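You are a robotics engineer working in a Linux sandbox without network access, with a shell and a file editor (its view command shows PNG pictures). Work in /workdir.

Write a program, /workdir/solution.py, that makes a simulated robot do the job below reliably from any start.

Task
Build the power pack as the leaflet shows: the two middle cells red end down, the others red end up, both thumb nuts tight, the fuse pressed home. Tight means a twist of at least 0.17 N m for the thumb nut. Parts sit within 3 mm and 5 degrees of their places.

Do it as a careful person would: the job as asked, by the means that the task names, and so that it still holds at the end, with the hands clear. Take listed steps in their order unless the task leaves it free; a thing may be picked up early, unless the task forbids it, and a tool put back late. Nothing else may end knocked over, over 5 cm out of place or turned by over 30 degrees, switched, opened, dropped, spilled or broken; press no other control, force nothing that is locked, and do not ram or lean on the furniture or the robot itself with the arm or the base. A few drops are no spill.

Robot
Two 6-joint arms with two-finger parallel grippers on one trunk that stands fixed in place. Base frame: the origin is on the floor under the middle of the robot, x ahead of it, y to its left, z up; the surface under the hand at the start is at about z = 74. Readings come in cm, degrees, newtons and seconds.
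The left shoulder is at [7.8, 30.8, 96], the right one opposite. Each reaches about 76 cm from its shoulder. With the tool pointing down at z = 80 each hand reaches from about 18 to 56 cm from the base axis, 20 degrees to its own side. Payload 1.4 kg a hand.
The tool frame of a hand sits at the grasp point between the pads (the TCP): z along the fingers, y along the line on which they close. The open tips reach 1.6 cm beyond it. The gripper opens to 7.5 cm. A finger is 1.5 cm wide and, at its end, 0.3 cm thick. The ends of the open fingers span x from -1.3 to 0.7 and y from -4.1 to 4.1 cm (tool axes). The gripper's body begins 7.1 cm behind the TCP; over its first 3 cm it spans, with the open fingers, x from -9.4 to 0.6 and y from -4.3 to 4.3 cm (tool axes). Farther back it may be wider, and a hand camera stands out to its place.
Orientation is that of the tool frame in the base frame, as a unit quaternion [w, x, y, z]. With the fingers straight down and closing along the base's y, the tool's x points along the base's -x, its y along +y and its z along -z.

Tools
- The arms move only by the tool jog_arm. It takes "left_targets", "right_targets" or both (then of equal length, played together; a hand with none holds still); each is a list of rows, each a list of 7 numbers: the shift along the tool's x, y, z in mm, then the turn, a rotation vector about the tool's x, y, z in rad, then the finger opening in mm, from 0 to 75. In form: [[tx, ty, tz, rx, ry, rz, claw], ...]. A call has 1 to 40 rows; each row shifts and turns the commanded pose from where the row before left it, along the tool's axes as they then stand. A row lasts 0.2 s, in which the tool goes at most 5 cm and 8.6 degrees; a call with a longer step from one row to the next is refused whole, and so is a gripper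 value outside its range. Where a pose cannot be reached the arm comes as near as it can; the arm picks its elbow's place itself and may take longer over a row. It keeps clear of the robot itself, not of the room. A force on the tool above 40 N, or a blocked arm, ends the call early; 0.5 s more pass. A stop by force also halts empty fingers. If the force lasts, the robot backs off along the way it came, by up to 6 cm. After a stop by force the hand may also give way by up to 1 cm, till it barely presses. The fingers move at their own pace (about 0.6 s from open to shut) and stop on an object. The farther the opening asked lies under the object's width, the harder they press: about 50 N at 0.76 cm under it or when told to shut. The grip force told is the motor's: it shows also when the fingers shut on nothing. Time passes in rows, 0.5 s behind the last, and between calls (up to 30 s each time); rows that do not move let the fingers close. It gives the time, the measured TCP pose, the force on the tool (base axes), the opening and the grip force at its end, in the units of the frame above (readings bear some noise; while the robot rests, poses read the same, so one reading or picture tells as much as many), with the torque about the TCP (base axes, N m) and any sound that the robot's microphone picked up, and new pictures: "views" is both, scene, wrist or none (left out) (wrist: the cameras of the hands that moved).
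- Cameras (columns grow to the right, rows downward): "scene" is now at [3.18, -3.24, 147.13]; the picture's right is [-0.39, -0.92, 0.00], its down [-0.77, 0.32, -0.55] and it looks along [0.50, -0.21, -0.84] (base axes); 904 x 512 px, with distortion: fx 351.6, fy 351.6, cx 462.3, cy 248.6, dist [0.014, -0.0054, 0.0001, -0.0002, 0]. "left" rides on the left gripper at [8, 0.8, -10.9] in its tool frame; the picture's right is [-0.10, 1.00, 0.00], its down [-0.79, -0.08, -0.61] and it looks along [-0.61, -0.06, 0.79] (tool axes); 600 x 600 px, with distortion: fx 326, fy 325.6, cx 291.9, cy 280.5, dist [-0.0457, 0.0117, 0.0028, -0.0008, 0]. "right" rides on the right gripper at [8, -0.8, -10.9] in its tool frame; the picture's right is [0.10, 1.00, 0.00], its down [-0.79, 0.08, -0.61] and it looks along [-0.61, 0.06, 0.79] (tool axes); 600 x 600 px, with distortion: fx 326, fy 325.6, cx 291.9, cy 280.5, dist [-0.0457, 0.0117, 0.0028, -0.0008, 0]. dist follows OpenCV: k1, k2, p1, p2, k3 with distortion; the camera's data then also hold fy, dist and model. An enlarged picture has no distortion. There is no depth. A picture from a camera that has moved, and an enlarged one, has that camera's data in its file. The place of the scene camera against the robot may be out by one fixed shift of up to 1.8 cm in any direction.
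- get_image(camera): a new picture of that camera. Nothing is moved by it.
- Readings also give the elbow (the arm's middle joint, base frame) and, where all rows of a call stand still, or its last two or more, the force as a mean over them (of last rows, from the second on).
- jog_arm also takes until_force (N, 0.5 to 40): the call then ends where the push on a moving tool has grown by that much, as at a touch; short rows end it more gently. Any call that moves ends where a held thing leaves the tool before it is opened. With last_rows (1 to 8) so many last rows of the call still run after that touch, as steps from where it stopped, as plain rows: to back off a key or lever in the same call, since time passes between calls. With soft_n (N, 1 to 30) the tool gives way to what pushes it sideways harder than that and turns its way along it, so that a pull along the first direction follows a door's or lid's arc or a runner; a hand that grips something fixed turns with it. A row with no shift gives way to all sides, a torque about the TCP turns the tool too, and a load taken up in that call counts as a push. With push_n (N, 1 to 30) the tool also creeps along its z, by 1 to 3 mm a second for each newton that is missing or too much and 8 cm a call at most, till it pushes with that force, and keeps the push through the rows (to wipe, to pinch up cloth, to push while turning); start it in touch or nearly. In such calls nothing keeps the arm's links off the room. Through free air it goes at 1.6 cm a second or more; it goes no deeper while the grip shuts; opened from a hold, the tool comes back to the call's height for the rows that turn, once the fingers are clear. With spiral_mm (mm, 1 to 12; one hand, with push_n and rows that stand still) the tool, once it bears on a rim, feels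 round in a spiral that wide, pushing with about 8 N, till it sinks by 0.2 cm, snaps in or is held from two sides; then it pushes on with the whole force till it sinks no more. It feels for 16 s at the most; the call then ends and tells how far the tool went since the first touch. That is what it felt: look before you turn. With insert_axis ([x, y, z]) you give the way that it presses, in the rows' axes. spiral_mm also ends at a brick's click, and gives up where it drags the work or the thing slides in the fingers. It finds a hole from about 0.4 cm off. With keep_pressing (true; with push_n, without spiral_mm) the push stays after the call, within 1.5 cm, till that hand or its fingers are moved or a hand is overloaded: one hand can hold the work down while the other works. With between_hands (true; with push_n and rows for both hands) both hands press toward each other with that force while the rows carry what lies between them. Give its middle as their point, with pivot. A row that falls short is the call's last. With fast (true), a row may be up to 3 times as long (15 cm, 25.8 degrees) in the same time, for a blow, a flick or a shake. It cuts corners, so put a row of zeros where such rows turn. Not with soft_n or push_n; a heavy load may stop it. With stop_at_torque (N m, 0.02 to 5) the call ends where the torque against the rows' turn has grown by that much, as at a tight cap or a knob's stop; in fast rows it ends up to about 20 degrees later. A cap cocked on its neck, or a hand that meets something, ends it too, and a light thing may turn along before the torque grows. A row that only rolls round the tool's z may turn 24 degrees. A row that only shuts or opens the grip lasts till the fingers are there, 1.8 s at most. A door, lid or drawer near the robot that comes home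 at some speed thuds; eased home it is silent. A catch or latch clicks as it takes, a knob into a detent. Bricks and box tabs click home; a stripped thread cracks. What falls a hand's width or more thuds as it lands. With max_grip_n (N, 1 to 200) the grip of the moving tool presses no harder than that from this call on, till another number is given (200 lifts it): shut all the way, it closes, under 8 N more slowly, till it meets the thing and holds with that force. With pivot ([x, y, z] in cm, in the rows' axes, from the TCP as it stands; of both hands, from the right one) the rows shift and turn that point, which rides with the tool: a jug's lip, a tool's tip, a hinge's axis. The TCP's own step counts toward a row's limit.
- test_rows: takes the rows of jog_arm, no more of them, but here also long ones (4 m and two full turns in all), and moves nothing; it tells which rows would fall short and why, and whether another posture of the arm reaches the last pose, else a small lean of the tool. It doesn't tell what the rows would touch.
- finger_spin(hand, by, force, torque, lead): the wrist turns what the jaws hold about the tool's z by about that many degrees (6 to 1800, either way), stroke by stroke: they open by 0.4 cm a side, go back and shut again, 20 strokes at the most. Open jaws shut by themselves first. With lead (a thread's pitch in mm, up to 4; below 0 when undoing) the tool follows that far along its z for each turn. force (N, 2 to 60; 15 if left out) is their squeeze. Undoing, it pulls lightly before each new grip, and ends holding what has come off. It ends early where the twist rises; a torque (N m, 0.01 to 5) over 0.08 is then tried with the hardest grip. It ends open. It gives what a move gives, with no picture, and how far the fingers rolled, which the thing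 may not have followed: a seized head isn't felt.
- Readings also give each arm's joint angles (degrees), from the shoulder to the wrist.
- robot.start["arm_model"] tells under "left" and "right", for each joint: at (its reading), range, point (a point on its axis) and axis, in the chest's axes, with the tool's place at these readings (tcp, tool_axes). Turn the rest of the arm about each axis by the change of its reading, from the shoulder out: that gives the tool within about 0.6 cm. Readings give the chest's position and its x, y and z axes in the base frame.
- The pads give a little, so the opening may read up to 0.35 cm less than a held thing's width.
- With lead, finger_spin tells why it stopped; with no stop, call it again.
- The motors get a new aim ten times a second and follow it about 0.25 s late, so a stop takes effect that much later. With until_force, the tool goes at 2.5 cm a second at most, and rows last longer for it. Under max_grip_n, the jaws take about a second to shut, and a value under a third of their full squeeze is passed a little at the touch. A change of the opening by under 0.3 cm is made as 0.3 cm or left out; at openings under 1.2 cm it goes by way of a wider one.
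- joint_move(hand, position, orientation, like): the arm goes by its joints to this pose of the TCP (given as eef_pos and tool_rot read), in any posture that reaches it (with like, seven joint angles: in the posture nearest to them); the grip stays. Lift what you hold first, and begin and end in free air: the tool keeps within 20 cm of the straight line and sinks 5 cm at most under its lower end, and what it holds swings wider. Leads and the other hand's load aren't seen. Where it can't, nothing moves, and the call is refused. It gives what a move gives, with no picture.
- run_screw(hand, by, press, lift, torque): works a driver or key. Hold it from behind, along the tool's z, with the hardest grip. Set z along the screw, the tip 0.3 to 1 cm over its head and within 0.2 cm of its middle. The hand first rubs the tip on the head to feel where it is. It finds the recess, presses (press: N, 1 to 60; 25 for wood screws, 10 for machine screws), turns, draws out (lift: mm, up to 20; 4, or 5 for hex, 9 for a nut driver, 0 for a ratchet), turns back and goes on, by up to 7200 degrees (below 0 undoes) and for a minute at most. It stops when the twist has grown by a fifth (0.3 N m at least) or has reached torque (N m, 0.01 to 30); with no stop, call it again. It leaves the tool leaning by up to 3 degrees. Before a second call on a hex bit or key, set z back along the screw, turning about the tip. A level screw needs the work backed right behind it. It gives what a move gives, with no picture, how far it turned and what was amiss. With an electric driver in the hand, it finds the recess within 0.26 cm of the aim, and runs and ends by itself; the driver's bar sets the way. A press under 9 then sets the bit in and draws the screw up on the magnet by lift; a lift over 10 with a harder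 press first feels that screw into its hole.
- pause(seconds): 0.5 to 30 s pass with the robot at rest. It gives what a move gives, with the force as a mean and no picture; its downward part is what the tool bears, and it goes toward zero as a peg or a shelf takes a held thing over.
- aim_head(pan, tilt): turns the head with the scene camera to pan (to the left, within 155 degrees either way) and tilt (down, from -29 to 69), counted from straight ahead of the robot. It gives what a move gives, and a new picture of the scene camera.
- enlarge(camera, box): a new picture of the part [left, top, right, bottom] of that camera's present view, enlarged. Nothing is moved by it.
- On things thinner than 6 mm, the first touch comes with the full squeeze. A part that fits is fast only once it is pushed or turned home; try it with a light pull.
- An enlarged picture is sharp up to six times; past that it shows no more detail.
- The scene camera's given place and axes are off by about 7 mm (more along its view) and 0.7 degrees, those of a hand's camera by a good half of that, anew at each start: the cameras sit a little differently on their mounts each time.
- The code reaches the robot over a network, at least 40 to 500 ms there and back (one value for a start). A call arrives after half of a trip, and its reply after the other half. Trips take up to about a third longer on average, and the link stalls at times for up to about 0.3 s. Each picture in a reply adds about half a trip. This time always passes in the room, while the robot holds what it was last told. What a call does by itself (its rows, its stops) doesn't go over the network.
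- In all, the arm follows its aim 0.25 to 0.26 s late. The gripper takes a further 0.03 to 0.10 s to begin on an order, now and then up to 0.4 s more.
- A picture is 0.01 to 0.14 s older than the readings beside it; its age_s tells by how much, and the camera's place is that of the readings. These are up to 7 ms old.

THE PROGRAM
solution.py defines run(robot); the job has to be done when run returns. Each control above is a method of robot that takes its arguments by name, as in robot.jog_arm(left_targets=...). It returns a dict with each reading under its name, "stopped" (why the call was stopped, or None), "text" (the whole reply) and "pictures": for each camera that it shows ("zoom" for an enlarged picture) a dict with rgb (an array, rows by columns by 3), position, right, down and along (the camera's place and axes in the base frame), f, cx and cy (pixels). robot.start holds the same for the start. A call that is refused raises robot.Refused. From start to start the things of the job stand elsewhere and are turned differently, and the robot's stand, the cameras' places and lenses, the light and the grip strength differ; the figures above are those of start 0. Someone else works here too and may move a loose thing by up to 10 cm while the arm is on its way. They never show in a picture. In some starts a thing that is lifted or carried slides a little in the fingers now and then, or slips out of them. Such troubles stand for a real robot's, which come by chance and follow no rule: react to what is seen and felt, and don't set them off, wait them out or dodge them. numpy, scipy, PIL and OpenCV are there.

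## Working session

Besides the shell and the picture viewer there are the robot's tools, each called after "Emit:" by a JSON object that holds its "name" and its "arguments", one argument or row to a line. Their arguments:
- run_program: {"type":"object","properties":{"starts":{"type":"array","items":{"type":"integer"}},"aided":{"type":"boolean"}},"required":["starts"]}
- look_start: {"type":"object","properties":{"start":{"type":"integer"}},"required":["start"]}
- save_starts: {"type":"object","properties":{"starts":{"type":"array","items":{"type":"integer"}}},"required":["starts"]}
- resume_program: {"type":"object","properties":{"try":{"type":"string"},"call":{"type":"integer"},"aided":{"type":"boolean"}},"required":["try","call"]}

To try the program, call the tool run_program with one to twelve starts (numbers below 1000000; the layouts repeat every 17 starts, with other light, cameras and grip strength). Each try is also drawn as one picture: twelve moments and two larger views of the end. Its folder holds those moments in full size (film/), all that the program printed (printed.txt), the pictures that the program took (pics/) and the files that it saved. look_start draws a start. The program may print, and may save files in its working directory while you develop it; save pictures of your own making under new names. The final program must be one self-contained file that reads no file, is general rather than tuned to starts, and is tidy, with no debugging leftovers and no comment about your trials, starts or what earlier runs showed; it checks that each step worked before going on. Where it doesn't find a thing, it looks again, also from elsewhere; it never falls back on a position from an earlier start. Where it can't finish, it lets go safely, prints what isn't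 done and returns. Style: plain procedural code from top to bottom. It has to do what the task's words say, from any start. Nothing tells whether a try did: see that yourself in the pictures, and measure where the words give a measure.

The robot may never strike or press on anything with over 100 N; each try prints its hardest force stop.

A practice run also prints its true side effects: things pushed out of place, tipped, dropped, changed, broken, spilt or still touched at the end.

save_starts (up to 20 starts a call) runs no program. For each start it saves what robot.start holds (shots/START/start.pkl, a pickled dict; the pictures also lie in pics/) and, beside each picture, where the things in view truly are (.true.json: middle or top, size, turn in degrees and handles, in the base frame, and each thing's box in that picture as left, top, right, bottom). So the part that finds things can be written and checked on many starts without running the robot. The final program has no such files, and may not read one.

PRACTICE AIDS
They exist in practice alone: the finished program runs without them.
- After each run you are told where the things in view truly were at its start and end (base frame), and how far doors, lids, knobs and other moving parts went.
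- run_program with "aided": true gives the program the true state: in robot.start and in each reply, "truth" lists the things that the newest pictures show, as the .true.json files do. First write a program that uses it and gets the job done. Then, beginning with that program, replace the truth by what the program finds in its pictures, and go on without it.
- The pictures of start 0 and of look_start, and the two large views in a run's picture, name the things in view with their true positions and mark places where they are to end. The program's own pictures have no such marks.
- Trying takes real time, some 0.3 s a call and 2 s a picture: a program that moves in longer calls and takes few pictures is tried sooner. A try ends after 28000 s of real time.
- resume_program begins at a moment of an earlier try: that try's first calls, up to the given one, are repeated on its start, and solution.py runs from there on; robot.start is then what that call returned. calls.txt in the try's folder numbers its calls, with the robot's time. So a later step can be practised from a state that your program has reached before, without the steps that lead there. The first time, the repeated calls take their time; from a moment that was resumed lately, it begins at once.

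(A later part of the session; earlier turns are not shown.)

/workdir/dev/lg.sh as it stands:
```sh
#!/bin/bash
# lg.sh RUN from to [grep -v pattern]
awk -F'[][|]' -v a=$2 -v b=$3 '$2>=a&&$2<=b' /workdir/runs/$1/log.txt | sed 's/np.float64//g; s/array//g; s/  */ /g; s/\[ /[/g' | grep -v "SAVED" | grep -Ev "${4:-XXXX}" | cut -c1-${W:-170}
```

```bash
cd /workdir/dev; W=165 ./lg.sh 037_start6 368 420 "pack score|locate" ; echo ...;  W=165 ./lg.sh 037_start6 470 520 "pack score|locate|STOP" | head -34
```

```text
[368|0] == g thumb nut 1
[368|0] > tighten thumb nut 1
[374|866] steady right q [10. 35. 134. -3. -37. 54.] tip [6.83 -3.72 1.17] aimed [6.74 -3.58 1.58] [-1.3, -1.6, 13.8]
[375|866] nut left 0.624 [37.4 -4.59] -90.3
[376|869] swing [156. 156.] 15 at 156.1 w 3.96 off [0.03 0.16 0.19] [-0.8, 0.8, -0.4] T -0.01
[378|872] STOP jog_arm stopped in row 5 (left hand): the torque grew by the amount asked; the commanded pose is now the measured one
[379|874] swing [156. 384.] 12 at 168.4 w 2.3 off [0.06 0.08 0.17] [4.5, -2.9, 2.6] T -0.09
[380|876] swing [168. 172.] 7 at 170.4 w 2.3 off [0.04 0.13 0.18] [1.4, -0.9, -0.4] T 0.04
[381|878] swing [172. 181.] 7 at 180.0 w 2.3 off [0.07 0.15 0.17] [-1.1, 0.4, 1.0] T 0.01
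[382|880] STOP jog_arm stopped in row 4 (left hand): the torque grew by the amount asked; the commanded pose is now the measured one
[383|881] swing [180. 384.] 12 at 193.6 w 2.3 off [0.18 0.1 0.18] [5.7, -2.4, 2.3] T -0.11
[384|883] swing [194. 198.] 7 at 196.1 w 2.3 off [0.17 0.14 0.19] [-0.9, -0.5, 0.7] T 0.03
[385|885] swing [198. 207.] 7 at 204.9 w 2.3 off [0.19 0.12 0.19] [-3.2, 1.2, -0.1] T 0.09
[386|887] STOP jog_arm stopped in row 4 (left hand): the torque grew by the amount asked; the commanded pose is now the measured one
[387|888] swing [205. 384.] 12 at 211.1 w 2.3 off [0.05 0.03 0.16] [5.9, -3.0, 2.9] T -0.06
[388|890] swing [211. 215.] 7 at 213.3 w 2.3 off [0.08 0.08 0.17] [-0.9, 1.3, 0.7] T 0.06
[389|893] swing [215. 224.] 7 at 222.8 w 2.3 off [0.11 0.08 0.16] [-1.6, 1.4, 0.5] T 0.04
[390|894] STOP jog_arm stopped in row 4 (left hand): the torque grew by the amount asked; the commanded pose is now the measured one
[391|896] swing [223. 384.] 12 at 230.7 w 2.3 off [0.01 0.12 0.15] [6.1, -3.9, 2.2] T -0.1
[392|898] swing [231. 235.] 7 at 232.6 w 2.3 off [0.06 0.08 0.17] [1.9, -2.3, -0.1] T 0.03
[393|900] swing [235. 244.] 7 at 241.9 w 2.3 off [0.12 0.11 0.17] [-1.8, 1.2, 0.6] T 0.06
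[395|905] swing [241. 156.] 15 at 154.5 w 3.89 off [0.04 0.24 0.35] [1.0, -0.5, -0.7] T -0.01
[396|905] nut left 0.605 [37.35 -4.59] -91.5
[397|907] swing [153. 156.] 15 at 154.8 w 3.89 off [-0.01 0.32 0.1 ] [-2.5, 2.0, -0.1] T 0.07
[398|909] swing [155. 156.] 15 at 155.4 w 3.89 off [0.02 0.22 0.16] [-2.7, 1.9, 0.0] T 0.05
[400|912] STOP jog_arm stopped in row 5 (left hand): the torque grew by the amount asked; the commanded pose is now the measured one
[401|914] swing [155. 384.] 12 at 171.3 w 2.3 off [-0.03 0.05 0.12] [5.0, -2.8, 1.1] T -0.11
[402|916] swing [171. 175.] 7 at 173.8 w 2.3 off [-0.04 0.15 0.14] [-3.0, 1.2, 0.1] T 0.04
[403|918] swing [175. 184.] 7 at 183.1 w 2.3 off [0.03 0.14 0.14] [1.2, -1.1, -0.1] T -0.01
[404|920] STOP jog_arm stopped in row 6 (left hand): the torque grew by the amount asked; the commanded pose is now the measured one
[405|922] swing [183. 384.] 12 at 213.3 w 2.3 off [-0.12 0.17 0.1 ] [5.6, -2.9, 2.8] T -0.08
[406|924] swing [213. 217.] 7 at 215.5 w 2.3 off [-0.04 0.17 0.14] [1.2, -0.9, 0.2] T 0.02
[407|926] swing [217. 226.] 7 at 224.8 w 2.3 off [0.01 0.2 0.1 ] [-1.8, 1.7, 0.1] T 0.03
[408|928] STOP jog_arm stopped in row 4 (left hand): the torque grew by the amount asked; the commanded pose is now the measured one
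[409|929] swing [225. 384.] 12 at 232.6 w 2.3 off [-0.05 0.27 0.12] [7.0, -3.8, 2.8] T -0.08
[410|932] swing [233. 237.] 7 at 235.0 w 2.3 off [0.04 0.22 0.1 ] [0.6, 1.0, -0.1] T 0.01
[411|934] swing [237. 246.] 7 at 244.0 w 2.3 off [0.09 0.25 0.1 ] [1.0, 0.1, 0.6] T 0.01
[412|936] STOP jog_arm stopped in row 7 (left hand): the torque grew by the amount asked; the commanded pose is now the measured one
[413|937] swing [244. 384.] 12 at 284.0 w 2.3 off [0.61 0.23 0.12] [-7.4, 8.4, -0.5] T -0.06
[414|939] swing [284. 288.] 7 at 286.4 w 2.3 off [0.37 0.15 0.11] [-0.5, 2.1, 0.2] T 0.07
[415|942] swing [288. 297.] 7 at 295.1 w 2.3 off [0.38 0.15 0.09] [0.2, 0.8, 0.2] T -0.01
[417|947] swing [295. 156.] 15 at 154.5 w 3.89 off [0.23 -0.12 0.12] [3.0, -2.4, 1.0] T 0.01
[418|947] nut left 0.606 [37.47 -4.32] -91.7
[419|950] swing [154. 156.] 15 at 155.2 w 3.89 off [0.23 0.03 -0.02] [0.8, -1.2, 0.2] T 0.03
...
[472|1094] swing [155. 384.] 7 at 165.3 w 2.3 off [0.09 0.02 0.02] [4.5, -3.1, 1.5] T -0.11
[473|1096] swing [165. 169.] 7 at 167.6 w 2.3 off [0.06 0.1 0.04] [-2.4, 1.5, -0.1] T 0.04
[474|1098] swing [169. 178.] 7 at 177.1 w 2.3 off [0.06 0.11 0.04] [-1.9, 1.5, -0.1] T 0.0
[476|1101] swing [177. 384.] 7 at 185.8 w 2.3 off [0.19 0.03 0.04] [6.4, -2.2, 3.2] T -0.1
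[477|1103] swing [186. 190.] 7 at 188.2 w 2.3 off [0.15 0.1 0.04] [2.2, -2.1, 0.1] T 0.04
[478|1105] swing [190. 199.] 7 at 197.7 w 2.3 off [0.12 0.1 0.05] [2.7, -2.9, 1.6] T 0.01
[480|1110] swing [198. 384.] 7 at 239.4 w 2.3 off [0.2 0.04 -0. ] [5.1, -3.7, 2.5] T -0.11
[481|1112] swing [239. 243.] 7 at 241.9 w 2.3 off [0.26 -0.05 0.05] [-1.3, 1.3, 0.0] T 0.01
[482|1114] swing [243. 252.] 7 at 251.2 w 2.3 off [0.26 -0.06 0.04] [-1.7, 1.2, 0.1] T -0.02
[484|1117] swing [251. 384.] 7 at 258.3 w 2.3 off [0.24 -0. 0.01] [1.7, -0.6, 1.4] T -0.06
[485|1119] swing [258. 262.] 7 at 261.1 w 2.3 off [0.21 -0.08 0.02] [1.0, -1.8, 1.1] T 0.0
[486|1122] swing [262. 271.] 7 at 270.0 w 2.3 off [0.19 -0.06 0.01] [1.1, -0.9, 0.2] T 0.03
[488|1127] swing [270. 156.] 15 at 154.9 w 3.89 off [0.34 0.13 0.16] [1.5, -0.8, -0.4] T -0.02
[489|1127] nut left 0.144 [38.52 -3.86] -92.7
[490|1129] swing [156. 156.] 15 at 154.8 w 3.89 off [0.2 0.44 0.37] [-3.7, 3.0, -1.6] T 0.03
[491|1131] swing [155. 156.] 15 at 154.8 w 3.89 off [0.23 0.33 0.13] [-3.1, 2.5, -1.9] T -0.02
[494|1136] swing [155. 384.] 7 at 171.2 w 2.16 off [0.28 0.12 0.12] [5.2, -3.5, 2.5] T -0.12
[495|1138] swing [171. 175.] 7 at 173.4 w 2.16 off [0.1 0.18 0.12] [-1.2, -0.6, 1.1] T 0.07
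[496|1141] swing [175. 184.] 7 at 182.8 w 2.16 off [0.2 0.23 0.11] [-3.0, 1.6, -0.1] T 0.02
[498|1152] swing [183. 384.] 7 at 378.3 w 2.16 off [0.71 0.01 0.12] [-1.7, 1.1, 0.4] T -0.1
[499|1154] swing [378. 382.] 7 at 381.5 w 2.16 off [0.46 -0.01 0.11] [2.0, -0.2, 0.2] T 0.0
[500|1156] swing [381. 384.] 7 at 383.2 w 2.16 off [0.42 -0.02 0.11] [3.3, -2.5, -0.7] T 0.02
[502|1163] swing [383. 156.] 15 at 155.4 w 3.96 off [0.05 0.37 -0.08] [2.4, -1.9, 0.9] T 0.02
[503|1163] nut left 0.093 [38.61 -3.82] -93.6
[504|1165] swing [155. 156.] 15 at 155.7 w 3.96 off [-0.18 0.76 0.61] [-2.8, 1.4, -1.2] T -0.01
[505|1167] swing [156. 156.] 15 at 155.8 w 3.96 off [-0.17 0.82 0.62] [-1.7, 0.4, -1.1] T 0.02
[508|1172] swing [156. 384.] 5 at 165.2 w 2.16 off [-0.05 0.52 0.61] [4.8, -3.2, 2.6] T -0.11
[509|1174] swing [165. 169.] 7 at 168.1 w 2.16 off [0.01 0.58 0.62] [-3.6, 2.2, -1.7] T 0.03
[510|1176] swing [169. 178.] 7 at 177.5 w 2.16 off [0.09 0.54 0.6 ] [0.8, -0.4, -1.2] T 0.02
[512|1189] swing [178. 384.] 5 at 382.4 w 2.16 off [0.26 -0.03 0.44] [1.8, -0.8, 0.2] T 0.03
[514|1196] swing [382. 156.] 15 at 154.7 w 3.96 off [-0.01 0.04 0.08] [3.9, -2.9, 1.2] T 0.03
[515|1196] nut left 0.005 [38.74 -3.63] -94.7
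[516|1199] swing [154. 156.] 15 at 154.7 w 3.96 off [-0.14 0.5 0.58] [-0.7, -0.3, -0.5] T 0.02
[517|1201] swing [155. 156.] 15 at 155.0 w 3.96 off [-0.12 0.62 0.59] [-2.2, 1.7, -1.3] T 0.0
```

```bash
cd /workdir/dev; ls; wc -l src/*.py; cat src/k_nut.py
```

```text
a.png
an1.pkl
an1.py
an10.py
an10b.py
an11.py
an12.pkl
an12.py
an13.py
an14.py
an15.py
an16.py
an17.py
an18.py
an19.py
an2.pkl
an2.py
an20.py
an21.py
an22.py
an23.py
an24.py
an25.py
an26.py
an27.py
an28.pkl
an28.py
an29.py
an3.py
an30.pkl
an30.py
an31.py
an32.py
an33.py
an4.py
an5.py
an6.py
an7.py
an8.py
an9.py
b.png
benches.pkl
build.sh
c.png
dims.py
exp
layouts.py
lg.sh
lib.py
meas.py
mk_benches.py
mont.py
rs.sh
show.py
src
    61 src/a_math.py
   273 src/b_vision.py
    84 src/c_models.py
    70 src/d_kin.py
   210 src/e_arm.py
   143 src/f_calib.py
   240 src/g_scene.py
   262 src/h_plan.py
   200 src/i_hand.py
   172 src/j_build.py
   168 src/k_nut.py
   107 src/l_base.py
   122 src/m_run.py
  2112 total


# ----------------------------------------------------------------------------- screwing a nut down
# One hand turns the nut. The other presses on the base's plate, or the whole pack would turn along.

PITCH, NUT_HOME, TIGHT = 0.1, 8.65, 0.27
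PLATE_CORNERS = [(x, y, 1.11) for x in (-7.0, 7.0) for y in (-3.45, 3.45)]


def on_nut(nut, turn, height=0.0):
    """The tool's pose on a nut that sits on its rod, turned clockwise by turn."""
    return nut["pose"] @ pose(pointing(-turn), (0, 0, 0.55 + TIP + height))


def longest_stroke(bench, hand, nut):
    """The turns, in steps, of the longest stroke that a hand can make round a nut."""
    around, poses = obstacles(bench, pack(bench)), {turn: on_nut(nut, turn) for turn in range(0, 360, 4)}
    rolls = sorted((inverse(hand, T)[5], turn) for turn, T in poses.items()
                   if min(room(hand, lifted(T, z)) for z in (0, 2.5)) > 6 and gap(hand_at(T, 4), around) > 1)
    rolls = np.reshape(rolls, (-1, 2))
    turns = max(np.split(rolls[:, 1], np.flatnonzero(np.diff(rolls[:, 0]) > 9) + 1), key=len)
    return turns[:1].sum() + 4 * np.arange(len(turns))


def arm_line(hand, T):
    """Points along the middle of an arm, from its elbow to its hand."""
    joints = [F[:3, 3] for F in link_frames(hand, inverse(hand, T))[2:5]] + [move_points(T, (-4.4, 0, -9))]
    return np.concatenate([np.linspace(a, b, 6) for a, b in zip(joints, joints[1:])])


def steadying(bench, hand, nut, strokes):
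    """How a hand best sets its shut fingertips on a corner of the plate while the other passes through the poses strokes.

    Gives the cost and the tool's pose, or None."""
    tip, options = [(x, y, TIP) for x in FINGER[0][1:3] for y in (-0.27, 0.27)], []
    other_line = np.concatenate([arm_line(OTHER[hand], T) for T in strokes])
    for bearing, lean, roll in itertools.product(range(0, 360, 20), (12, 25, 40, 55), range(0, 360, 30)):
        R = pointing(bearing, lean) @ rz(roll)
        ends = tip @ R.T
        for corner in move_points(bench["base"]["pose"], PLATE_CORNERS):
            T = pose(R, corner - ends[ends[:, 2] < ends[:, 2].min() + 0.1].mean(0))
            if room(hand, T) > 8 and room(hand, T @ pose(p=-5 * UP)) > 4:
                apart = np.linalg.norm(arm_line(hand, T)[:, None] - other_line, axis=2).min()
                lever = np.linalg.norm(corner[:2] - nut["pose"][:2, 3])
                options += [(25 / lever + strain(room(hand, T)) + lean / 100 + 3 / min(apart - 11, 9), T)] if apart > 12 else []
    swept, own, around = [hand_at(T, 4) for T in strokes], obstacles(bench), obstacles(bench, pack(bench))[:-1]
    for cost, T in sorted(options, key=lambda option: option[0]):
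        bodies = (hand_at(lifted(T, 0.6) @ pose(p=-back * UP), 0) for back in (0, 2, 5))
        if all(body["low"][2] > TABLE + 1.5 and gap(body, own, 0.5) > 0.35 and gap(body, around, 2) > 1.5
               and gap(body, swept) > 2 for body in bodies):
            return cost, T
    return None


def plan_turning(bench, nut):
    """Which hand turns a nut, from which turn to which, and where the other hand presses."""
    plans = []
    for hand in SIDE:
        turns = longest_stroke(bench, hand, nut)
        for part in (turns, turns[:36], turns[-36:], turns[:20], turns[-20:]) if len(turns) > 14 else ():
            hold = steadying(bench, OTHER[hand], nut, [on_nut(nut, turn, z) for turn in part[::-5] for z in (0, 2.5)])
            if hold:
                plans.append((hold[0] + 30 / len(part), hand, part[[0, -1]], hold[1]))
            if hold and hold[0] < 4:
                break
    need(plans, "the hands have no room to turn the nut")
    return min(plans, key=lambda plan: plan[0])[1:]


def steady(bench, arm, T):
    """Presses the shut fingertips on the plate at tool pose T."""
    arm["claw"] = 0
    travel(bench, arm, T @ pose(p=-5 * UP), alone=False)
    before = bench["base"]["pose"]
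    see_pack(bench, close_look(bench, arm, [bench["base"]], 1.0))
    T = bench["base"]["pose"] @ inv(before) @ T
    glide(arm, lifted(T, 0.7), 5)
    for force in (3, 14):
        drive(arm, between(arm["q"], inverse(arm["hand"], T), 3), free=False, press=force)
    need(np.linalg.norm(tool(arm)[:3, 3] - T[:3, 3]) < 1.0, "the fingertips have missed the plate")


def swing(arm, nut, turns, heights, stride=15, **options):
    """Rolls the hand round a nut from one turn to another, through a series of heights. Tells whether it got there."""
    n = int(abs(turns[1] - turns[0]) / stride) + 3
    pace = np.minimum(1, np.minimum(np.arange(n) + 1, np.arange(n)[::-1] + 0.7) / 2.5)
    path = [inverse(arm["hand"], on_nut(nut, np.interp(s, (0, 1), turns), np.interp(s, np.linspace(0, 1, len(heights)), heights)))
            for s in np.cumsum(pace) / pace.sum()]
    need(all(q is not None for q in path), "the nut is out of the %s arm's reach" % arm["hand"])
    stopped = drive(arm, path, fast=stride > 8, free=arm["claw"] > 0, **options)
    need(not stopped or options, "the hand on the nut was stopped: %s" % stopped)
    return not stopped


def turn_of(arm, nut, ends):
    """How far round a nut the hand stands, counted like the ends of its stroke."""
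    R = (inv(on_nut(nut, ends.mean())) @ tool(arm))[:3, :3]
    return ends.mean() + np.degrees(np.arctan2(R[1, 0], R[0, 0]))


def see_nut(bench, arm, nut):
    """Measures the pack's pose and a nut's height on its rod. Gives how far it still has to go down."""
    picture = close_look(bench, arm, [bench["base"], nut], 0.7)
    see_pack(bench, picture, 1.5)
    others = in_sight(picture, nut["pose"], 2, company(bench, [nut]))
    starts = [lifted(nut["pose"], NUT_HOME + height - nut["seat"][2, 3]) for height in (0.05, 0.3, 0.55)]
    T, score = max((fit(picture, NUT, A, A, (0.05, 0.05, 0.2, 0.5, 0.5, 0.5), others, (0.2,)) for A in starts), key=lambda f: f[1])
    need(score > 0.4, "the nut is not seen on its rod")
    nut.update(seat=lifted(nut["seat"], T[2, 3] - nut["pose"][2, 3]), pose=lifted(nut["pose"], T[2, 3] - nut["pose"][2, 3]))
    return nut["seat"][2, 3] - NUT_HOME


def twist(arm):
    return arm["reply"][arm["hand"] + "_ft_torque"][2]


def wring(arm, nut, ends):
    """Turns a nut on step by step, till it is tight or runs freely. Tells whether it is tight."""
    turn, twists = turn_of(arm, nut, ends), []
    while turn < ends[1] - 4 and len(twists) < 12 and arm["width"] > 1.9:
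        last, turn = turn, min(turn + (4 if not twists or twists[-1] > 0.16 else 9), ends[1])
        swing(arm, nut, (last, turn), (0,), 7)
        twists.append(twist(arm))
        if len(twists) > 1 and not 0.06 < np.mean(twists[-2:]) < TIGHT:
            return np.mean(twists[-2:]) >= TIGHT
    return False


def screw_down(bench, arm, nut, ends):
    """Runs a nut down its rod in long strokes that end where the twist rises, and wrings it tight."""
    for _ in range(int(3600 / np.ptp(ends)) + 4):
        left = see_nut(bench, arm, nut)
        for _ in range(2):
            miss = difference(tool(arm), on_nut(nut, ends[0]))
            if np.linalg.norm(miss[:3]) > 0.27 or abs(miss[5]) > 0.1:
                swing(arm, nut, (turn_of(arm, nut, ends), ends[0]), (max(miss[2], 0.6), 0.5, 0))
        set_fingers(arm, 0)
        need(arm["width"] > 1.9, "the fingers did not shut on the nut")
        stride = 12 if left > 0.25 else 7 if left > 0.12 else 5
        for _ in range(4):
            if swing(arm, nut, (turn_of(arm, nut, ends), ends[1]), (0,), stride, stop_at_torque=0.08) and twist(arm) < 0.13:
                break
            if wring(arm, nut, ends):
                return
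        drive(arm, [arm["q"]], 0, free=False)
        arm["claw"] = 3.9
        swing(arm, nut, (turn_of(arm, nut, ends), ends[0]), (0.2, 0.5, 0.5, 0.5, 0.5, 0))
    raise Trouble("the nut does not get tight")


def tighten(bench, step):
    """Screws a step's nut down till it is tight, and looks whether it is down."""
    nut = max((thing for thing in mounted(bench) if thing["kind"] == "nut"), key=lambda t: t["seat"][0, 3] * step["seat"][0, 3])
    hand, ends, hold = plan_turning(bench, nut)
    arm = bench["arms"][hand == "left"]
    helper = other_arm(bench, arm)
    arm["claw"] = 3.9
    travel(bench, arm, on_nut(nut, ends[0], 2.5))
    try:
        steady(bench, helper, hold)
        screw_down(bench, arm, nut, ends)
    finally:
        drive(arm, [arm["q"]], 0, free=False)
        set_fingers(arm, 3.9)
        drive(helper, [helper["q"]], free=False)
        glide(helper, lifted(tool(helper), 0.6) @ pose(p=-5 * UP), 5)
    glide(arm, lifted(tool(arm), 2.5), 7)
    need(see_nut(bench, arm, nut) < 0.2, "the nut has jammed before it is down")
```

```bash
cd /workdir/dev; cat src/e_arm.py; cat lg.sh; cat rs.sh; cat build.sh
```

```text
# ----------------------------------------------------------------------------- driving the arms
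# The joints lag behind their aim by a band of friction. Every move leads each joint by that band,
# and ends by taking the lead away, so that the arm does not creep on.

BAND = np.array([0.35, 0.72, 0.72, 0.62, 0.68, 0.62])
LAG = np.array([0.05, 0.1, 0.08, 0.17, 0.17, 0.17])
STIFFNESS = np.array([1.4, 1.4, 1.4, 0.175, 0.175, 0.12])
ROW_TIME = 0.2


class Trouble(Exception):
    """A step did not go as planned."""


def need(fact, trouble):
    if not fact:
        raise Trouble(trouble)


def make_arm(robot, hand):
    """An arm's state: its true joint angles q, its aim in the readings' terms, how far it sags, and what it holds."""
    read, lens = inverse(hand, read_pose(robot.start, hand)), robot.start["pictures"][hand]
    mount = inv(read_pose(robot.start, hand)) @ camera_frame(lens)
    return dict(robot=robot, hand=hand, q=read, aim=read, offset=OFFSET[hand], band=BAND.copy(), sag=np.zeros(6),
                lens=lens, mount=mount, given_mount=mount, claw=7.5, claw_told=7.5, width=robot.start[hand + "_grip_width"], held=None)


def tool(arm):
    return forward(arm["hand"], arm["q"])


def take_reply(arm, reply):
    read = inverse(arm["hand"], read_pose(reply, arm["hand"]))
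    if read is None:
        read = np.array(reply[arm["hand"] + "_joint angles"])[[0, 1, 3, 4, 5, 6]] - (0, 0, 0, 0, 90, 0)
        read[[0, 4, 5]] *= -SIDE[arm["hand"]]
    arm.update(q=read + arm["offset"], width=reply[arm["hand"] + "_grip_width"], reply=reply)


def send(arm, aims, **options):
    """Sends a series of joint aims as rows, after one for the fingers if they are to move. Gives why the arm stopped early, or None."""
    hand, rows, ends, last = arm["hand"], [], [], arm["aim"]
    stride = 3 if options.get("fast") else 1
    for aim in [last] * (arm["claw"] != arm["claw_told"]) + list(aims):
        d = difference(forward(hand, last), forward(hand, aim))
        n = int(max(np.linalg.norm(d[:3]) / 4.8, np.degrees(np.linalg.norm(d[3:])) / 8.3) / stride) + 1
        for k in range(n):
            d = difference(*(forward(hand, last + (aim - last) * j / n) for j in (k, k + 1)))
            rows.append([*(10 * d[:3]).tolist(), *d[3:].tolist(), 10 * float(arm["claw"])])
        ends += between(last, aim, n)
        last = aim
    for first in range(0, len(rows), 40):
        arm.update(aim=ends[first:first + 40][-1], claw_told=arm["claw"])
        reply = arm["robot"].jog_arm(**{hand + "_targets": rows[first:first + 40]}, views="none", **options)
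        take_reply(arm, reply)
        stopped = reply["stopped"] or ("it fell short" if "out of reach" in reply["text"] else None)
        if stopped:
            take_reply(arm, arm["robot"].pause(seconds=0.8))
            arm["aim"] = arm["q"] - arm["offset"] - arm["sag"]
            return stopped
    return None


def drive(arm, path, wait=2, free=True, press=0.0, **options):
    """Follows joint angles, one set to a row, bearing straight down with press newtons.

    In free air, the miss at the end is learnt from."""
    path = np.r_[[arm["q"]], path]
    load = -press * np.degrees(jacobian(arm["hand"], path[-1])[2]) / 100 / STIFFNESS
    speed = np.gradient(np.r_[path, path[-1:]], axis=0)[:-1] / ROW_TIME
    speed[[0, -1]] = 0
    way, run, aims = np.zeros(6), np.zeros(6), []
    for k, q in enumerate(path):
        step = path[min(k + 1, len(path) - 1)] - path[max(k - 1, 0)]
        turned = (abs(step) > 0.04) & (np.sign(step) != way)
        way = np.where(turned, np.sign(step), way)
        run = np.where(turned, 0, run) + abs(q - path[max(k - 1, 0)])
        band = arm["band"] + (0, 0.95 * max(np.sin(np.radians(q[1])), 0), 0, 0, 0, 0)
        aims.append(q + way * band + LAG * speed[k])
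    stopped = send(arm, np.array(aims + aims[-1:] * wait + [path[-1]]) + load - arm["offset"] - arm["sag"], **options)
    if free and not stopped:
        lost = arm["q"] - path[-1]
        arm["aim"] = arm["aim"] + np.where(abs(lost) > 4, lost, 0)
        miss = np.where(run > 0.7, arm["q"] - path[-1], 0).clip(-0.8, 0.8)
        arm["sag"] = np.clip(arm["sag"] + 0.6 * miss, -3, 3)
        arm["band"] = np.clip(arm["band"] - 0.1 * way * miss, 0.6 * BAND, 1.6 * BAND)
    return stopped


def between(a, b, n=None):
    """Joint angles on the way from a to b, without a."""
    n = n or int(abs(b - a).max() / 3) + 1
    return [a + (b - a) * k / n for k in range(1, n + 1)]


def straight(hand, A, B):
    """Joint angles along a straight line between two tool poses, or None where it leaves the arm's reach."""
    d = difference(A, B)
    n = int(max(np.linalg.norm(d[:3]), np.degrees(np.linalg.norm(d[3:])) / 3)) + 1
    path = [inverse(hand, nudge(A, d * k / n)) for k in range(1, n + 1)]
    return None if any(q is None for q in path) else path


def paced(arm, path, speed):
    """One set of joint angles to a row along a path, easing in and out of speed (cm/s)."""
    path = np.r_[[arm["q"]], path]
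    poses = [forward(arm["hand"], q) for q in path]
    steps = np.array([difference(A, B) for A, B in zip(poses, poses[1:])])
    rows = np.max([np.linalg.norm(steps[:, :3], axis=1) / (speed * ROW_TIME),
                   np.degrees(np.linalg.norm(steps[:, 3:], axis=1)) / min(7.2, 0.7 * speed),
                   abs(np.diff(path, axis=0)).max(1) / 9], axis=0)
    done = np.r_[0, np.cumsum(rows + 1e-6)]
    n = int(done[-1] + 2.6)
    pace = np.minimum(1, np.minimum(np.arange(n) + 1.2, np.arange(n)[::-1] + 0.7) / 2.2)
    return np.array([np.interp(np.cumsum(pace) / pace.sum() * done[-1], done, joint) for joint in path.T]).T


def set_fingers(arm, opening):
    arm["claw"] = float(np.clip(opening, 0, 7.5))
    send(arm, [arm["aim"]])


def steering(arm, goal):
    """The changes of the turret, shoulder, wrist and roll that take the held part to the place and heading of goal.

    Also gives the part's shift for a degree of each joint."""
    T, J, used = tool(arm) @ arm["hold"], jacobian(arm["hand"], arm["q"]), [0, 1, 3, 5]
    shift = J[:3] + np.cross(np.radians(J[3:].T), T[:3, 3] - tool(arm)[:3, 3]).T
    miss = np.r_[goal[:3, 3] - T[:3, 3], np.degrees(rotvec(goal[:3, :3] @ T[:3, :3].T))[2]]
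    change = np.zeros(6)
    change[used] = np.linalg.solve(np.r_[shift, J[5:]][:, used], miss)
    return change, shift


def trim(arm, goal, span, within):
    """Sets the joints so that lowering the shoulder alone takes the held part, out to span, to the pose goal.

    Joints stick when they are moved by a little, so those that are off back away and come in afresh.
    Tells whether any had to."""
    change, shift = steering(arm, goal)
    sideways = np.linalg.norm(shift - np.outer(shift[:, 1], shift[2] / shift[2, 1]), axis=0)
    off = abs(change) * (sideways + (0, 0, 0, 0, 0, np.radians(span))) > within
    if off.any():
        there = arm["q"] + off * change
        away = there + off * (0.9, 0, 0, np.copysign(1.7, shift[2, 3]), 0, 1.4)
        drive(arm, between(arm["q"], away, 2) + [away] + between(away, there, 4))
    return off.any()


def dip(arm, goal, depth):
    """Lowers the shoulder alone, until the held part is by depth below the pose goal."""
    change, shift = steering(arm, goal)
    drive(arm, between(arm["q"], arm["q"] + (0, change[1] - depth / shift[2, 1], 0, 0, 0, 0), 4), free=False)


def hover(arm, T, height):
    """Goes to where the shoulder alone lowers the tool by height to T. The turret has play, so it comes from one side."""
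    q = inverse(arm["hand"], T)
    need(q is not None, "a place is out of the %s arm's reach" % arm["hand"])
    q[1] += height / jacobian(arm["hand"], q)[2, 1]
    away = q + (0.9, -1.2, 0, 0, 0, 0)
    drive(arm, [*paced(arm, between(arm["q"], away), 6), *between(away, q, 4)])


# ----------------------------------------------------------------------------- room for the hands

def body_of(solids):
    """Solids gathered for distance tests."""
    points, planes = [], []
    for s in solids:
        edges = s["edges"][:, :3]
        points.append(move_points(s["frame"], edges[::1 + len(edges) // 110]))
        planes.append(s["planes"] * (1, 1, 1, -1) @ inv(s["frame"]))
    sizes = np.array([len(p) for p in planes])
    return dict(points=np.concatenate(points), planes=np.concatenate(planes), starts=np.cumsum(sizes) - sizes)


def outside(body, points):
    """How far the nearest of the points lies outside a body; a little less than that by its corners."""
    if not len(points):
        return np.inf
    heights = body["planes"][:, :3] @ points.T + body["planes"][:, 3:]
    return float(np.maximum.reduceat(heights, body["starts"]).min())


@functools.lru_cache(200)
def hand_solids(opening):
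    return fingers(opening) + PALM + WRIST


@functools.lru_cache(200)
def hand_body(opening):
    return body_of(hand_solids(opening))


def moved(body, T):
    points = move_points(T, body["points"])
    return dict(body, points=points, planes=body["planes"] @ inv(T), low=points.min(0), high=points.max(0))


def gap(body, obstacles, enough=3.0):
    """The room between a body and other bodies, counted no further than enough."""
    for other in obstacles:
        if enough > 0 and (other["low"] < body["high"] + enough).all() and (other["high"] > body["low"] - enough).all():
            for a, b in ((body, other), (other, body)):
                near = ((b["points"] > a["low"] - enough) & (b["points"] < a["high"] + enough)).all(1)
                enough = min(enough, outside(a, b["points"][near]))
    return enough
#!/bin/bash
# lg.sh RUN from to [grep -v pattern]
awk -F'[][|]' -v a=$2 -v b=$3 '$2>=a&&$2<=b' /workdir/runs/$1/log.txt | sed 's/np.float64//g; s/array//g; s/  */ /g; s/\[ /[/g' | grep -v "SAVED" | grep -Ev "${4:-XXXX}" | cut -c1-${W:-170}
#!/bin/bash
# rs.sh RUN checkpoint : builds for resume ; rs.sh alone: builds for a whole run
cd /workdir/dev
if [ -z "$1" ]; then sed -i "1s#.*#FROM=None#" exp/full.py; else sed -i "1s#.*#FROM='/workdir/runs/$1/$2.pkl'#" exp/full.py; grep "SAVED $2 " ../runs/$1/log.txt; fi
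./build.sh full
#!/bin/bash
cd /workdir/dev
cat src/*.py ${1:+exp/common.py exp/$1.py} > /workdir/solution.py
python3 -m py_compile /workdir/solution.py && wc -l /workdir/solution.py
```

```bash
cd /workdir/dev; cat src/a_math.py src/c_models.py src/d_kin.py
```

```text
import functools
import itertools

import numpy as np
import cv2
from scipy.optimize import least_squares
from scipy.spatial import ConvexHull
from scipy.spatial.transform import Rotation

UP = np.array([0.0, 0.0, 1.0])
TABLE = 74.0


# ----------------------------------------------------------------------------- poses (cm, degrees)

def rot(v):
    return cv2.Rodrigues(np.array(v, float).reshape(3, 1))[0]


def rotvec(R):
    return Rotation.from_matrix(R).as_rotvec()


def rx(degrees):
    c, s = np.cos(np.radians(degrees)), np.sin(np.radians(degrees))
    return np.array([[1, 0, 0], [0, c, -s], [0, s, c]])


def ry(degrees):
    c, s = np.cos(np.radians(degrees)), np.sin(np.radians(degrees))
    return np.array([[c, 0, s], [0, 1, 0], [-s, 0, c]])


def rz(degrees):
    c, s = np.cos(np.radians(degrees)), np.sin(np.radians(degrees))
    return np.array([[c, -s, 0], [s, c, 0], [0, 0, 1]])


def pose(R=None, p=(0, 0, 0)):
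    T = np.eye(4)
    if R is not None:
        T[:3, :3] = R
    T[:3, 3] = p
    return T


def inv(T):
    return pose(T[:3, :3].T, -T[:3, :3].T @ T[:3, 3])


def rigid(T):
    """A pose freed of rounding errors."""
    return pose(rot(rotvec(T[:3, :3])), T[:3, 3])


def move_points(T, points):
    return np.asarray(points, float) @ T[:3, :3].T + T[:3, 3]


def unit(v):
    return v / np.maximum(np.linalg.norm(v, axis=-1, keepdims=True), 1e-9)


# ----------------------------------------------------------------------------- the parts
# Each part's frame sits in the middle of its underside, with z up and x along the pack.

COLUMN, ROW, POST = 2.7, 1.7, 5.61
SOCKETS = [(i * COLUMN, j * ROW) for i in (0, -1, 1) for j in (1, -1)]
POSTS = [(-POST, 0), (POST, 0)]


def decal(outline, z, colour, step=0.2):
    return prism(outline, z, z + 0.01, colour, step=step)


def white_plate(outline, height, holes):
    """Only the top of a white plate stands out from the table; its sides are in shade."""
    return [prism(outline, 0, height - 0.02, "none", holes), prism(outline, height - 0.02, height, "white", holes)]


BASE = [prism(outline_box(8.13, 4.42), 0, 1.1, "none"), decal(outline_box(8.115, 4.405), 1.11, "white", 0.3),
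        prism(outline_box(4.29, 3.08, 0.37), 1.12, 2.6, "black", [(x, y, 1.0) for x, y in SOCKETS]),
        prism(outline_box(0.77, 1.27, 0.15, (7.41, 0)), 1.12, 2.31, "brass", bevel=0.12)]
BASE += [decal(outline_disc(0.62, at), 1.2, "white") for at in SOCKETS]
BASE += [prism(outline_disc(0.647, at, 6, np.pi / 6), 1.12, 6.25, "brass") for at in POSTS]
BASE += [prism(outline_disc(0.3, at, 16), 6.25, 9.87, "grey", bevel=0.08) for at in POSTS]
BASE += [decal(outline_box(*arm, at=(x, -3.8)), 1.12, "red") for x in (-COLUMN, COLUMN)
         for arm in ((0.415, 0.108), (0.108, 0.415))]
CELL = [prism(outline_disc(0.92), 0, 5.25, "green", bevel=0.05),
        prism(outline_disc(0.92), 5.25, 6.5, "red", bevel=0.05),
        decal(outline_disc(0.415), 6.5, "grey"), decal(outline_disc(0.73), -0.01, "grey")]
FRAME = white_plate(outline_box(6.61, 2.985, 0.42), 0.8, [(*at, 0.965) for at in SOCKETS] + [(*at, 0.345) for at in POSTS])
WIDE = [prism(outline_box(2.6, 2.95, 0.5), 0, 1.2, "blue", bevel=0.03), decal(outline_box(2.01, 2.26), 1.2, "orange")]
NARROW = [prism(outline_box(1.25, 2.95, 0.5), 0, 1.2, "red", bevel=0.03), decal(outline_box(0.66, 2.26), 1.2, "orange")]
BOARD = [prism(outline_box(6.59, 2.485), 1.3, 1.6, "green", [(x, y, 0.378) for x, y in POSTS]),
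         prism(outline_box(1.69, 0.585), 1.6, 2.87, "black"),
         prism(outline_box(1.085, 0.435, at=(-2.51, -1.85)), 1.6, 2.39, "white")]
BOARD += [prism(outline_box(0.4, 0.45, at=(x, 1.66)), 1.6, 1.82, "black") for x in (-0.6, 0.6, 1.8, 3.0)]
BOARD += [prism(outline_disc(0.6, at, 8), 0, 1.3, "none", [(*at, 0.378)]) for at in POSTS]
NUT = [prism(outline_disc(1.205), 0.43, 1.39, "brass", [(0, 0, 0.34)], step=0.15),
       prism(outline_disc(0.6, n=8), 0, 0.43, "none")]
FUSE = [prism(outline_box(1.44, 0.45, 0.1), 1.19, 3.3, "orange", bevel=0.08, step=0.15)]
FUSE += [prism(outline_box(0.41, 0.03, at=(x, 0)), 0, 1.19, "grey", step=0.15) for x in (-0.83, 0.83)]
HOLDER = white_plate(outline_box(6.6, 4.6, 0.5), 1.6, [(x, y, 1.0) for x in (-4.6, 0, 4.6) for y in (-2.7, 2.7)])
REST = [prism(outline_box(8.75, 3.5), 0, 0.5, "wood", step=0.4),
        prism(outline_box(0.48, 3.2, at=(-6.6, 0)), 0.5, 1.6, "wood", step=0.4),
        prism(outline_box(0.48, 3.2, at=(1.4, 0)), 0.5, 1.6, "wood", step=0.4),
        prism(outline_box(0.9, 1.8, at=(6.85, 0)), 0.5, 2.1, "wood", step=0.4)]
LEAFLET = placed([prism(outline_box(15.1, 21.1, at=(15.1, 0)), -0.1, 0, "white", step=0.8)], pose(ry(-60)))
LEAFLET += [hull([(x, y, z) for x, z in ((0.4, 0), (15.5, 26), (24, 26), (24, 0)) for y in (-21, 21)], step=1.5)]


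# ----------------------------------------------------------------------------- the hand

TIP = 1.5
FINGER = [(TIP, -0.45, 0.65, 0.27), (-1.2, -2.7, 0.68, 0.72), (-5.0, -6.0, 0.7, 2.6), (-7.1, -8.8, 0.7, 3.2)]


def block(xs, ys, zs):
    return hull([(x, y, z) for x in xs for y in ys for z in zs])


def fingers(opening, pad=0.0):
    """The fingers in the tool's frame, grown by pad."""
    return [hull([(x, side * (opening / 2 + y), z + pad * (z > 0)) for z, x0, x1, thick in levels
                  for x in (x0 - pad, x1 + pad) for y in (-pad, thick + pad)])
            for side in (-1, 1) for levels in zip(FINGER, FINGER[1:])]


def fingertips():
    """The faces that make the outline of the wide open fingers, as the hand's camera sees it."""
    solids = []
    for side in (-1, 1):
        inner = ((0.65, 1.4), (-0.41, 1.4), (-1.61, 0.1), (-4.23, -3.9), (0.65, -3.9))
        solids.append(hull([(x, side * y, z) for x, z in inner for y in (3.765, 3.785)], "black", 0.08))
        for edge in (((1.4, 0.25), (-0.94, 0.67), (-3.9, 0.67)), ((0.06, 0.1), (-3.9, 1.88))):
            solids.append(hull([(x, side * (3.765 + y), z) for z, thick in edge for y in (0.01, thick)
                                for x in (0.62, 0.64)], "black", 0.08))
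    return [dict(s, edges=s["edges"][s["edges"][:, 2] > -2.9]) for s in solids]


PALM = [block((-9.8, 1.2), (-5.2, 5.2), (-6.2, -10.2))]
WRIST = [block((6.3, 10), (-2.7, 2.7), (-9.2, -13.4)), block((-1, 8), (-1.5, 1.5), (-10, -14)),
         block((-8.4, -0.4), (-4, 4), (-10, -17)), block((-9.9, 1.1), (-5.5, 5.5), (-14, -28))]
ROBOT_PLATE = [block((-10, 17), (-48, 48), (81.5, 86.5))]


# ----------------------------------------------------------------------------- the arms' geometry
# Joint angles are counted as on the right arm, with the wrist's sideways joint from its middle.
# The true angles are the readings plus OFFSET, which is found by calibration.

SIDE = {"left": 1, "right": -1}
OTHER = {"left": "right", "right": "left"}
LOW = np.array([-120, -60, 24, -86, -84, -115.0])
HIGH = np.array([120, 112, 171, 86, 84, 115.0])
OFFSET = {hand: np.zeros(6) for hand in SIDE}
AXES = (2, 1, 1, 1, 0, 2)


def link_frames(hand, q):
    """The frames of the six joints and of the tool."""
    steps = [pose(rz(q[0]), (6, 30 * SIDE[hand], 96)), pose(ry(q[1]), (2, 0, 0)), pose(ry(q[2]), (0, 0, 26.4)),
             pose(ry(q[3]), (-6, 0, 24.5)), pose(rx(q[4]), (0, 0, 7.4)), pose(rz(q[5])), pose(p=(4.4, 0, 16.625))]
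    frames = [steps[0]]
    for step in steps[1:]:
        frames.append(frames[-1] @ step)
    return frames


def forward(hand, q):
    return link_frames(hand, q)[-1]


def jacobian(hand, q):
    """The tool's shift (cm) and turn (degrees) in base axes for a degree of each joint."""
    frames = link_frames(hand, q)
    axes = np.array([F[:3, a] for F, a in zip(frames, AXES)])
    arms = frames[-1][:3, 3] - np.array([F[:3, 3] for F in frames[:6]])
    return np.r_[np.radians(np.cross(axes, arms).T), axes.T]


def inverse(hand, T):
    """The joint angles for a tool pose, or None where it is too far."""
    wrist = T[:3, 3] - T[:3, :3] @ (4.4, 0, 16.625) - (6, 30 * SIDE[hand], 96)
    q1 = np.degrees(np.arctan2(wrist[1], wrist[0]))
    M = rz(-q1) @ T[:3, :3]
    pitch = np.degrees(np.arctan2(M[0, 2], M[2, 2])) % 360
    q5 = np.degrees(np.arcsin(np.clip(-M[1, 2], -1, 1)))
    N = (ry(pitch) @ rx(q5)).T @ M
    out = np.hypot(wrist[0], wrist[1]) - 2 - 7.4 * np.sin(np.radians(pitch))
    up = wrist[2] - 7.4 * np.cos(np.radians(pitch))
    forearm = np.hypot(24.5, 6)
    c = (out ** 2 + up ** 2 - 26.4 ** 2 - forearm ** 2) / (2 * 26.4 * forearm)
    if abs(c) > 1:
        return None
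    bend = np.arccos(c)
    q2 = np.degrees(np.arctan2(out, up) - np.arctan2(forearm * np.sin(bend), 26.4 + forearm * c))
    q3 = np.degrees(bend + np.arctan2(6, 24.5))
    return np.array([q1, q2, q3, pitch - q2 - q3, q5, np.degrees(np.arctan2(N[1, 0], N[0, 0]))])


def room(hand, T):
    """How many degrees the joints keep from their limits at a tool pose; negative where it is out of reach."""
    q = inverse(hand, T)
    return -90.0 if q is None else float(np.minimum(q - OFFSET[hand] - LOW, HIGH + OFFSET[hand] - q).min())


def pointing(yaw, lean=0.0):
    """The tool pointing down with its camera toward -x, its tip leaning away from the camera, then turned by yaw."""
    return rz(yaw) @ ry(180 - lean)


def read_pose(reply, hand):
    w, x, y, z = reply[hand + "_tool_rot"]
    return pose(Rotation.from_quat([x, y, z, w]).as_matrix(), reply[hand + "_eef_pos"])
```

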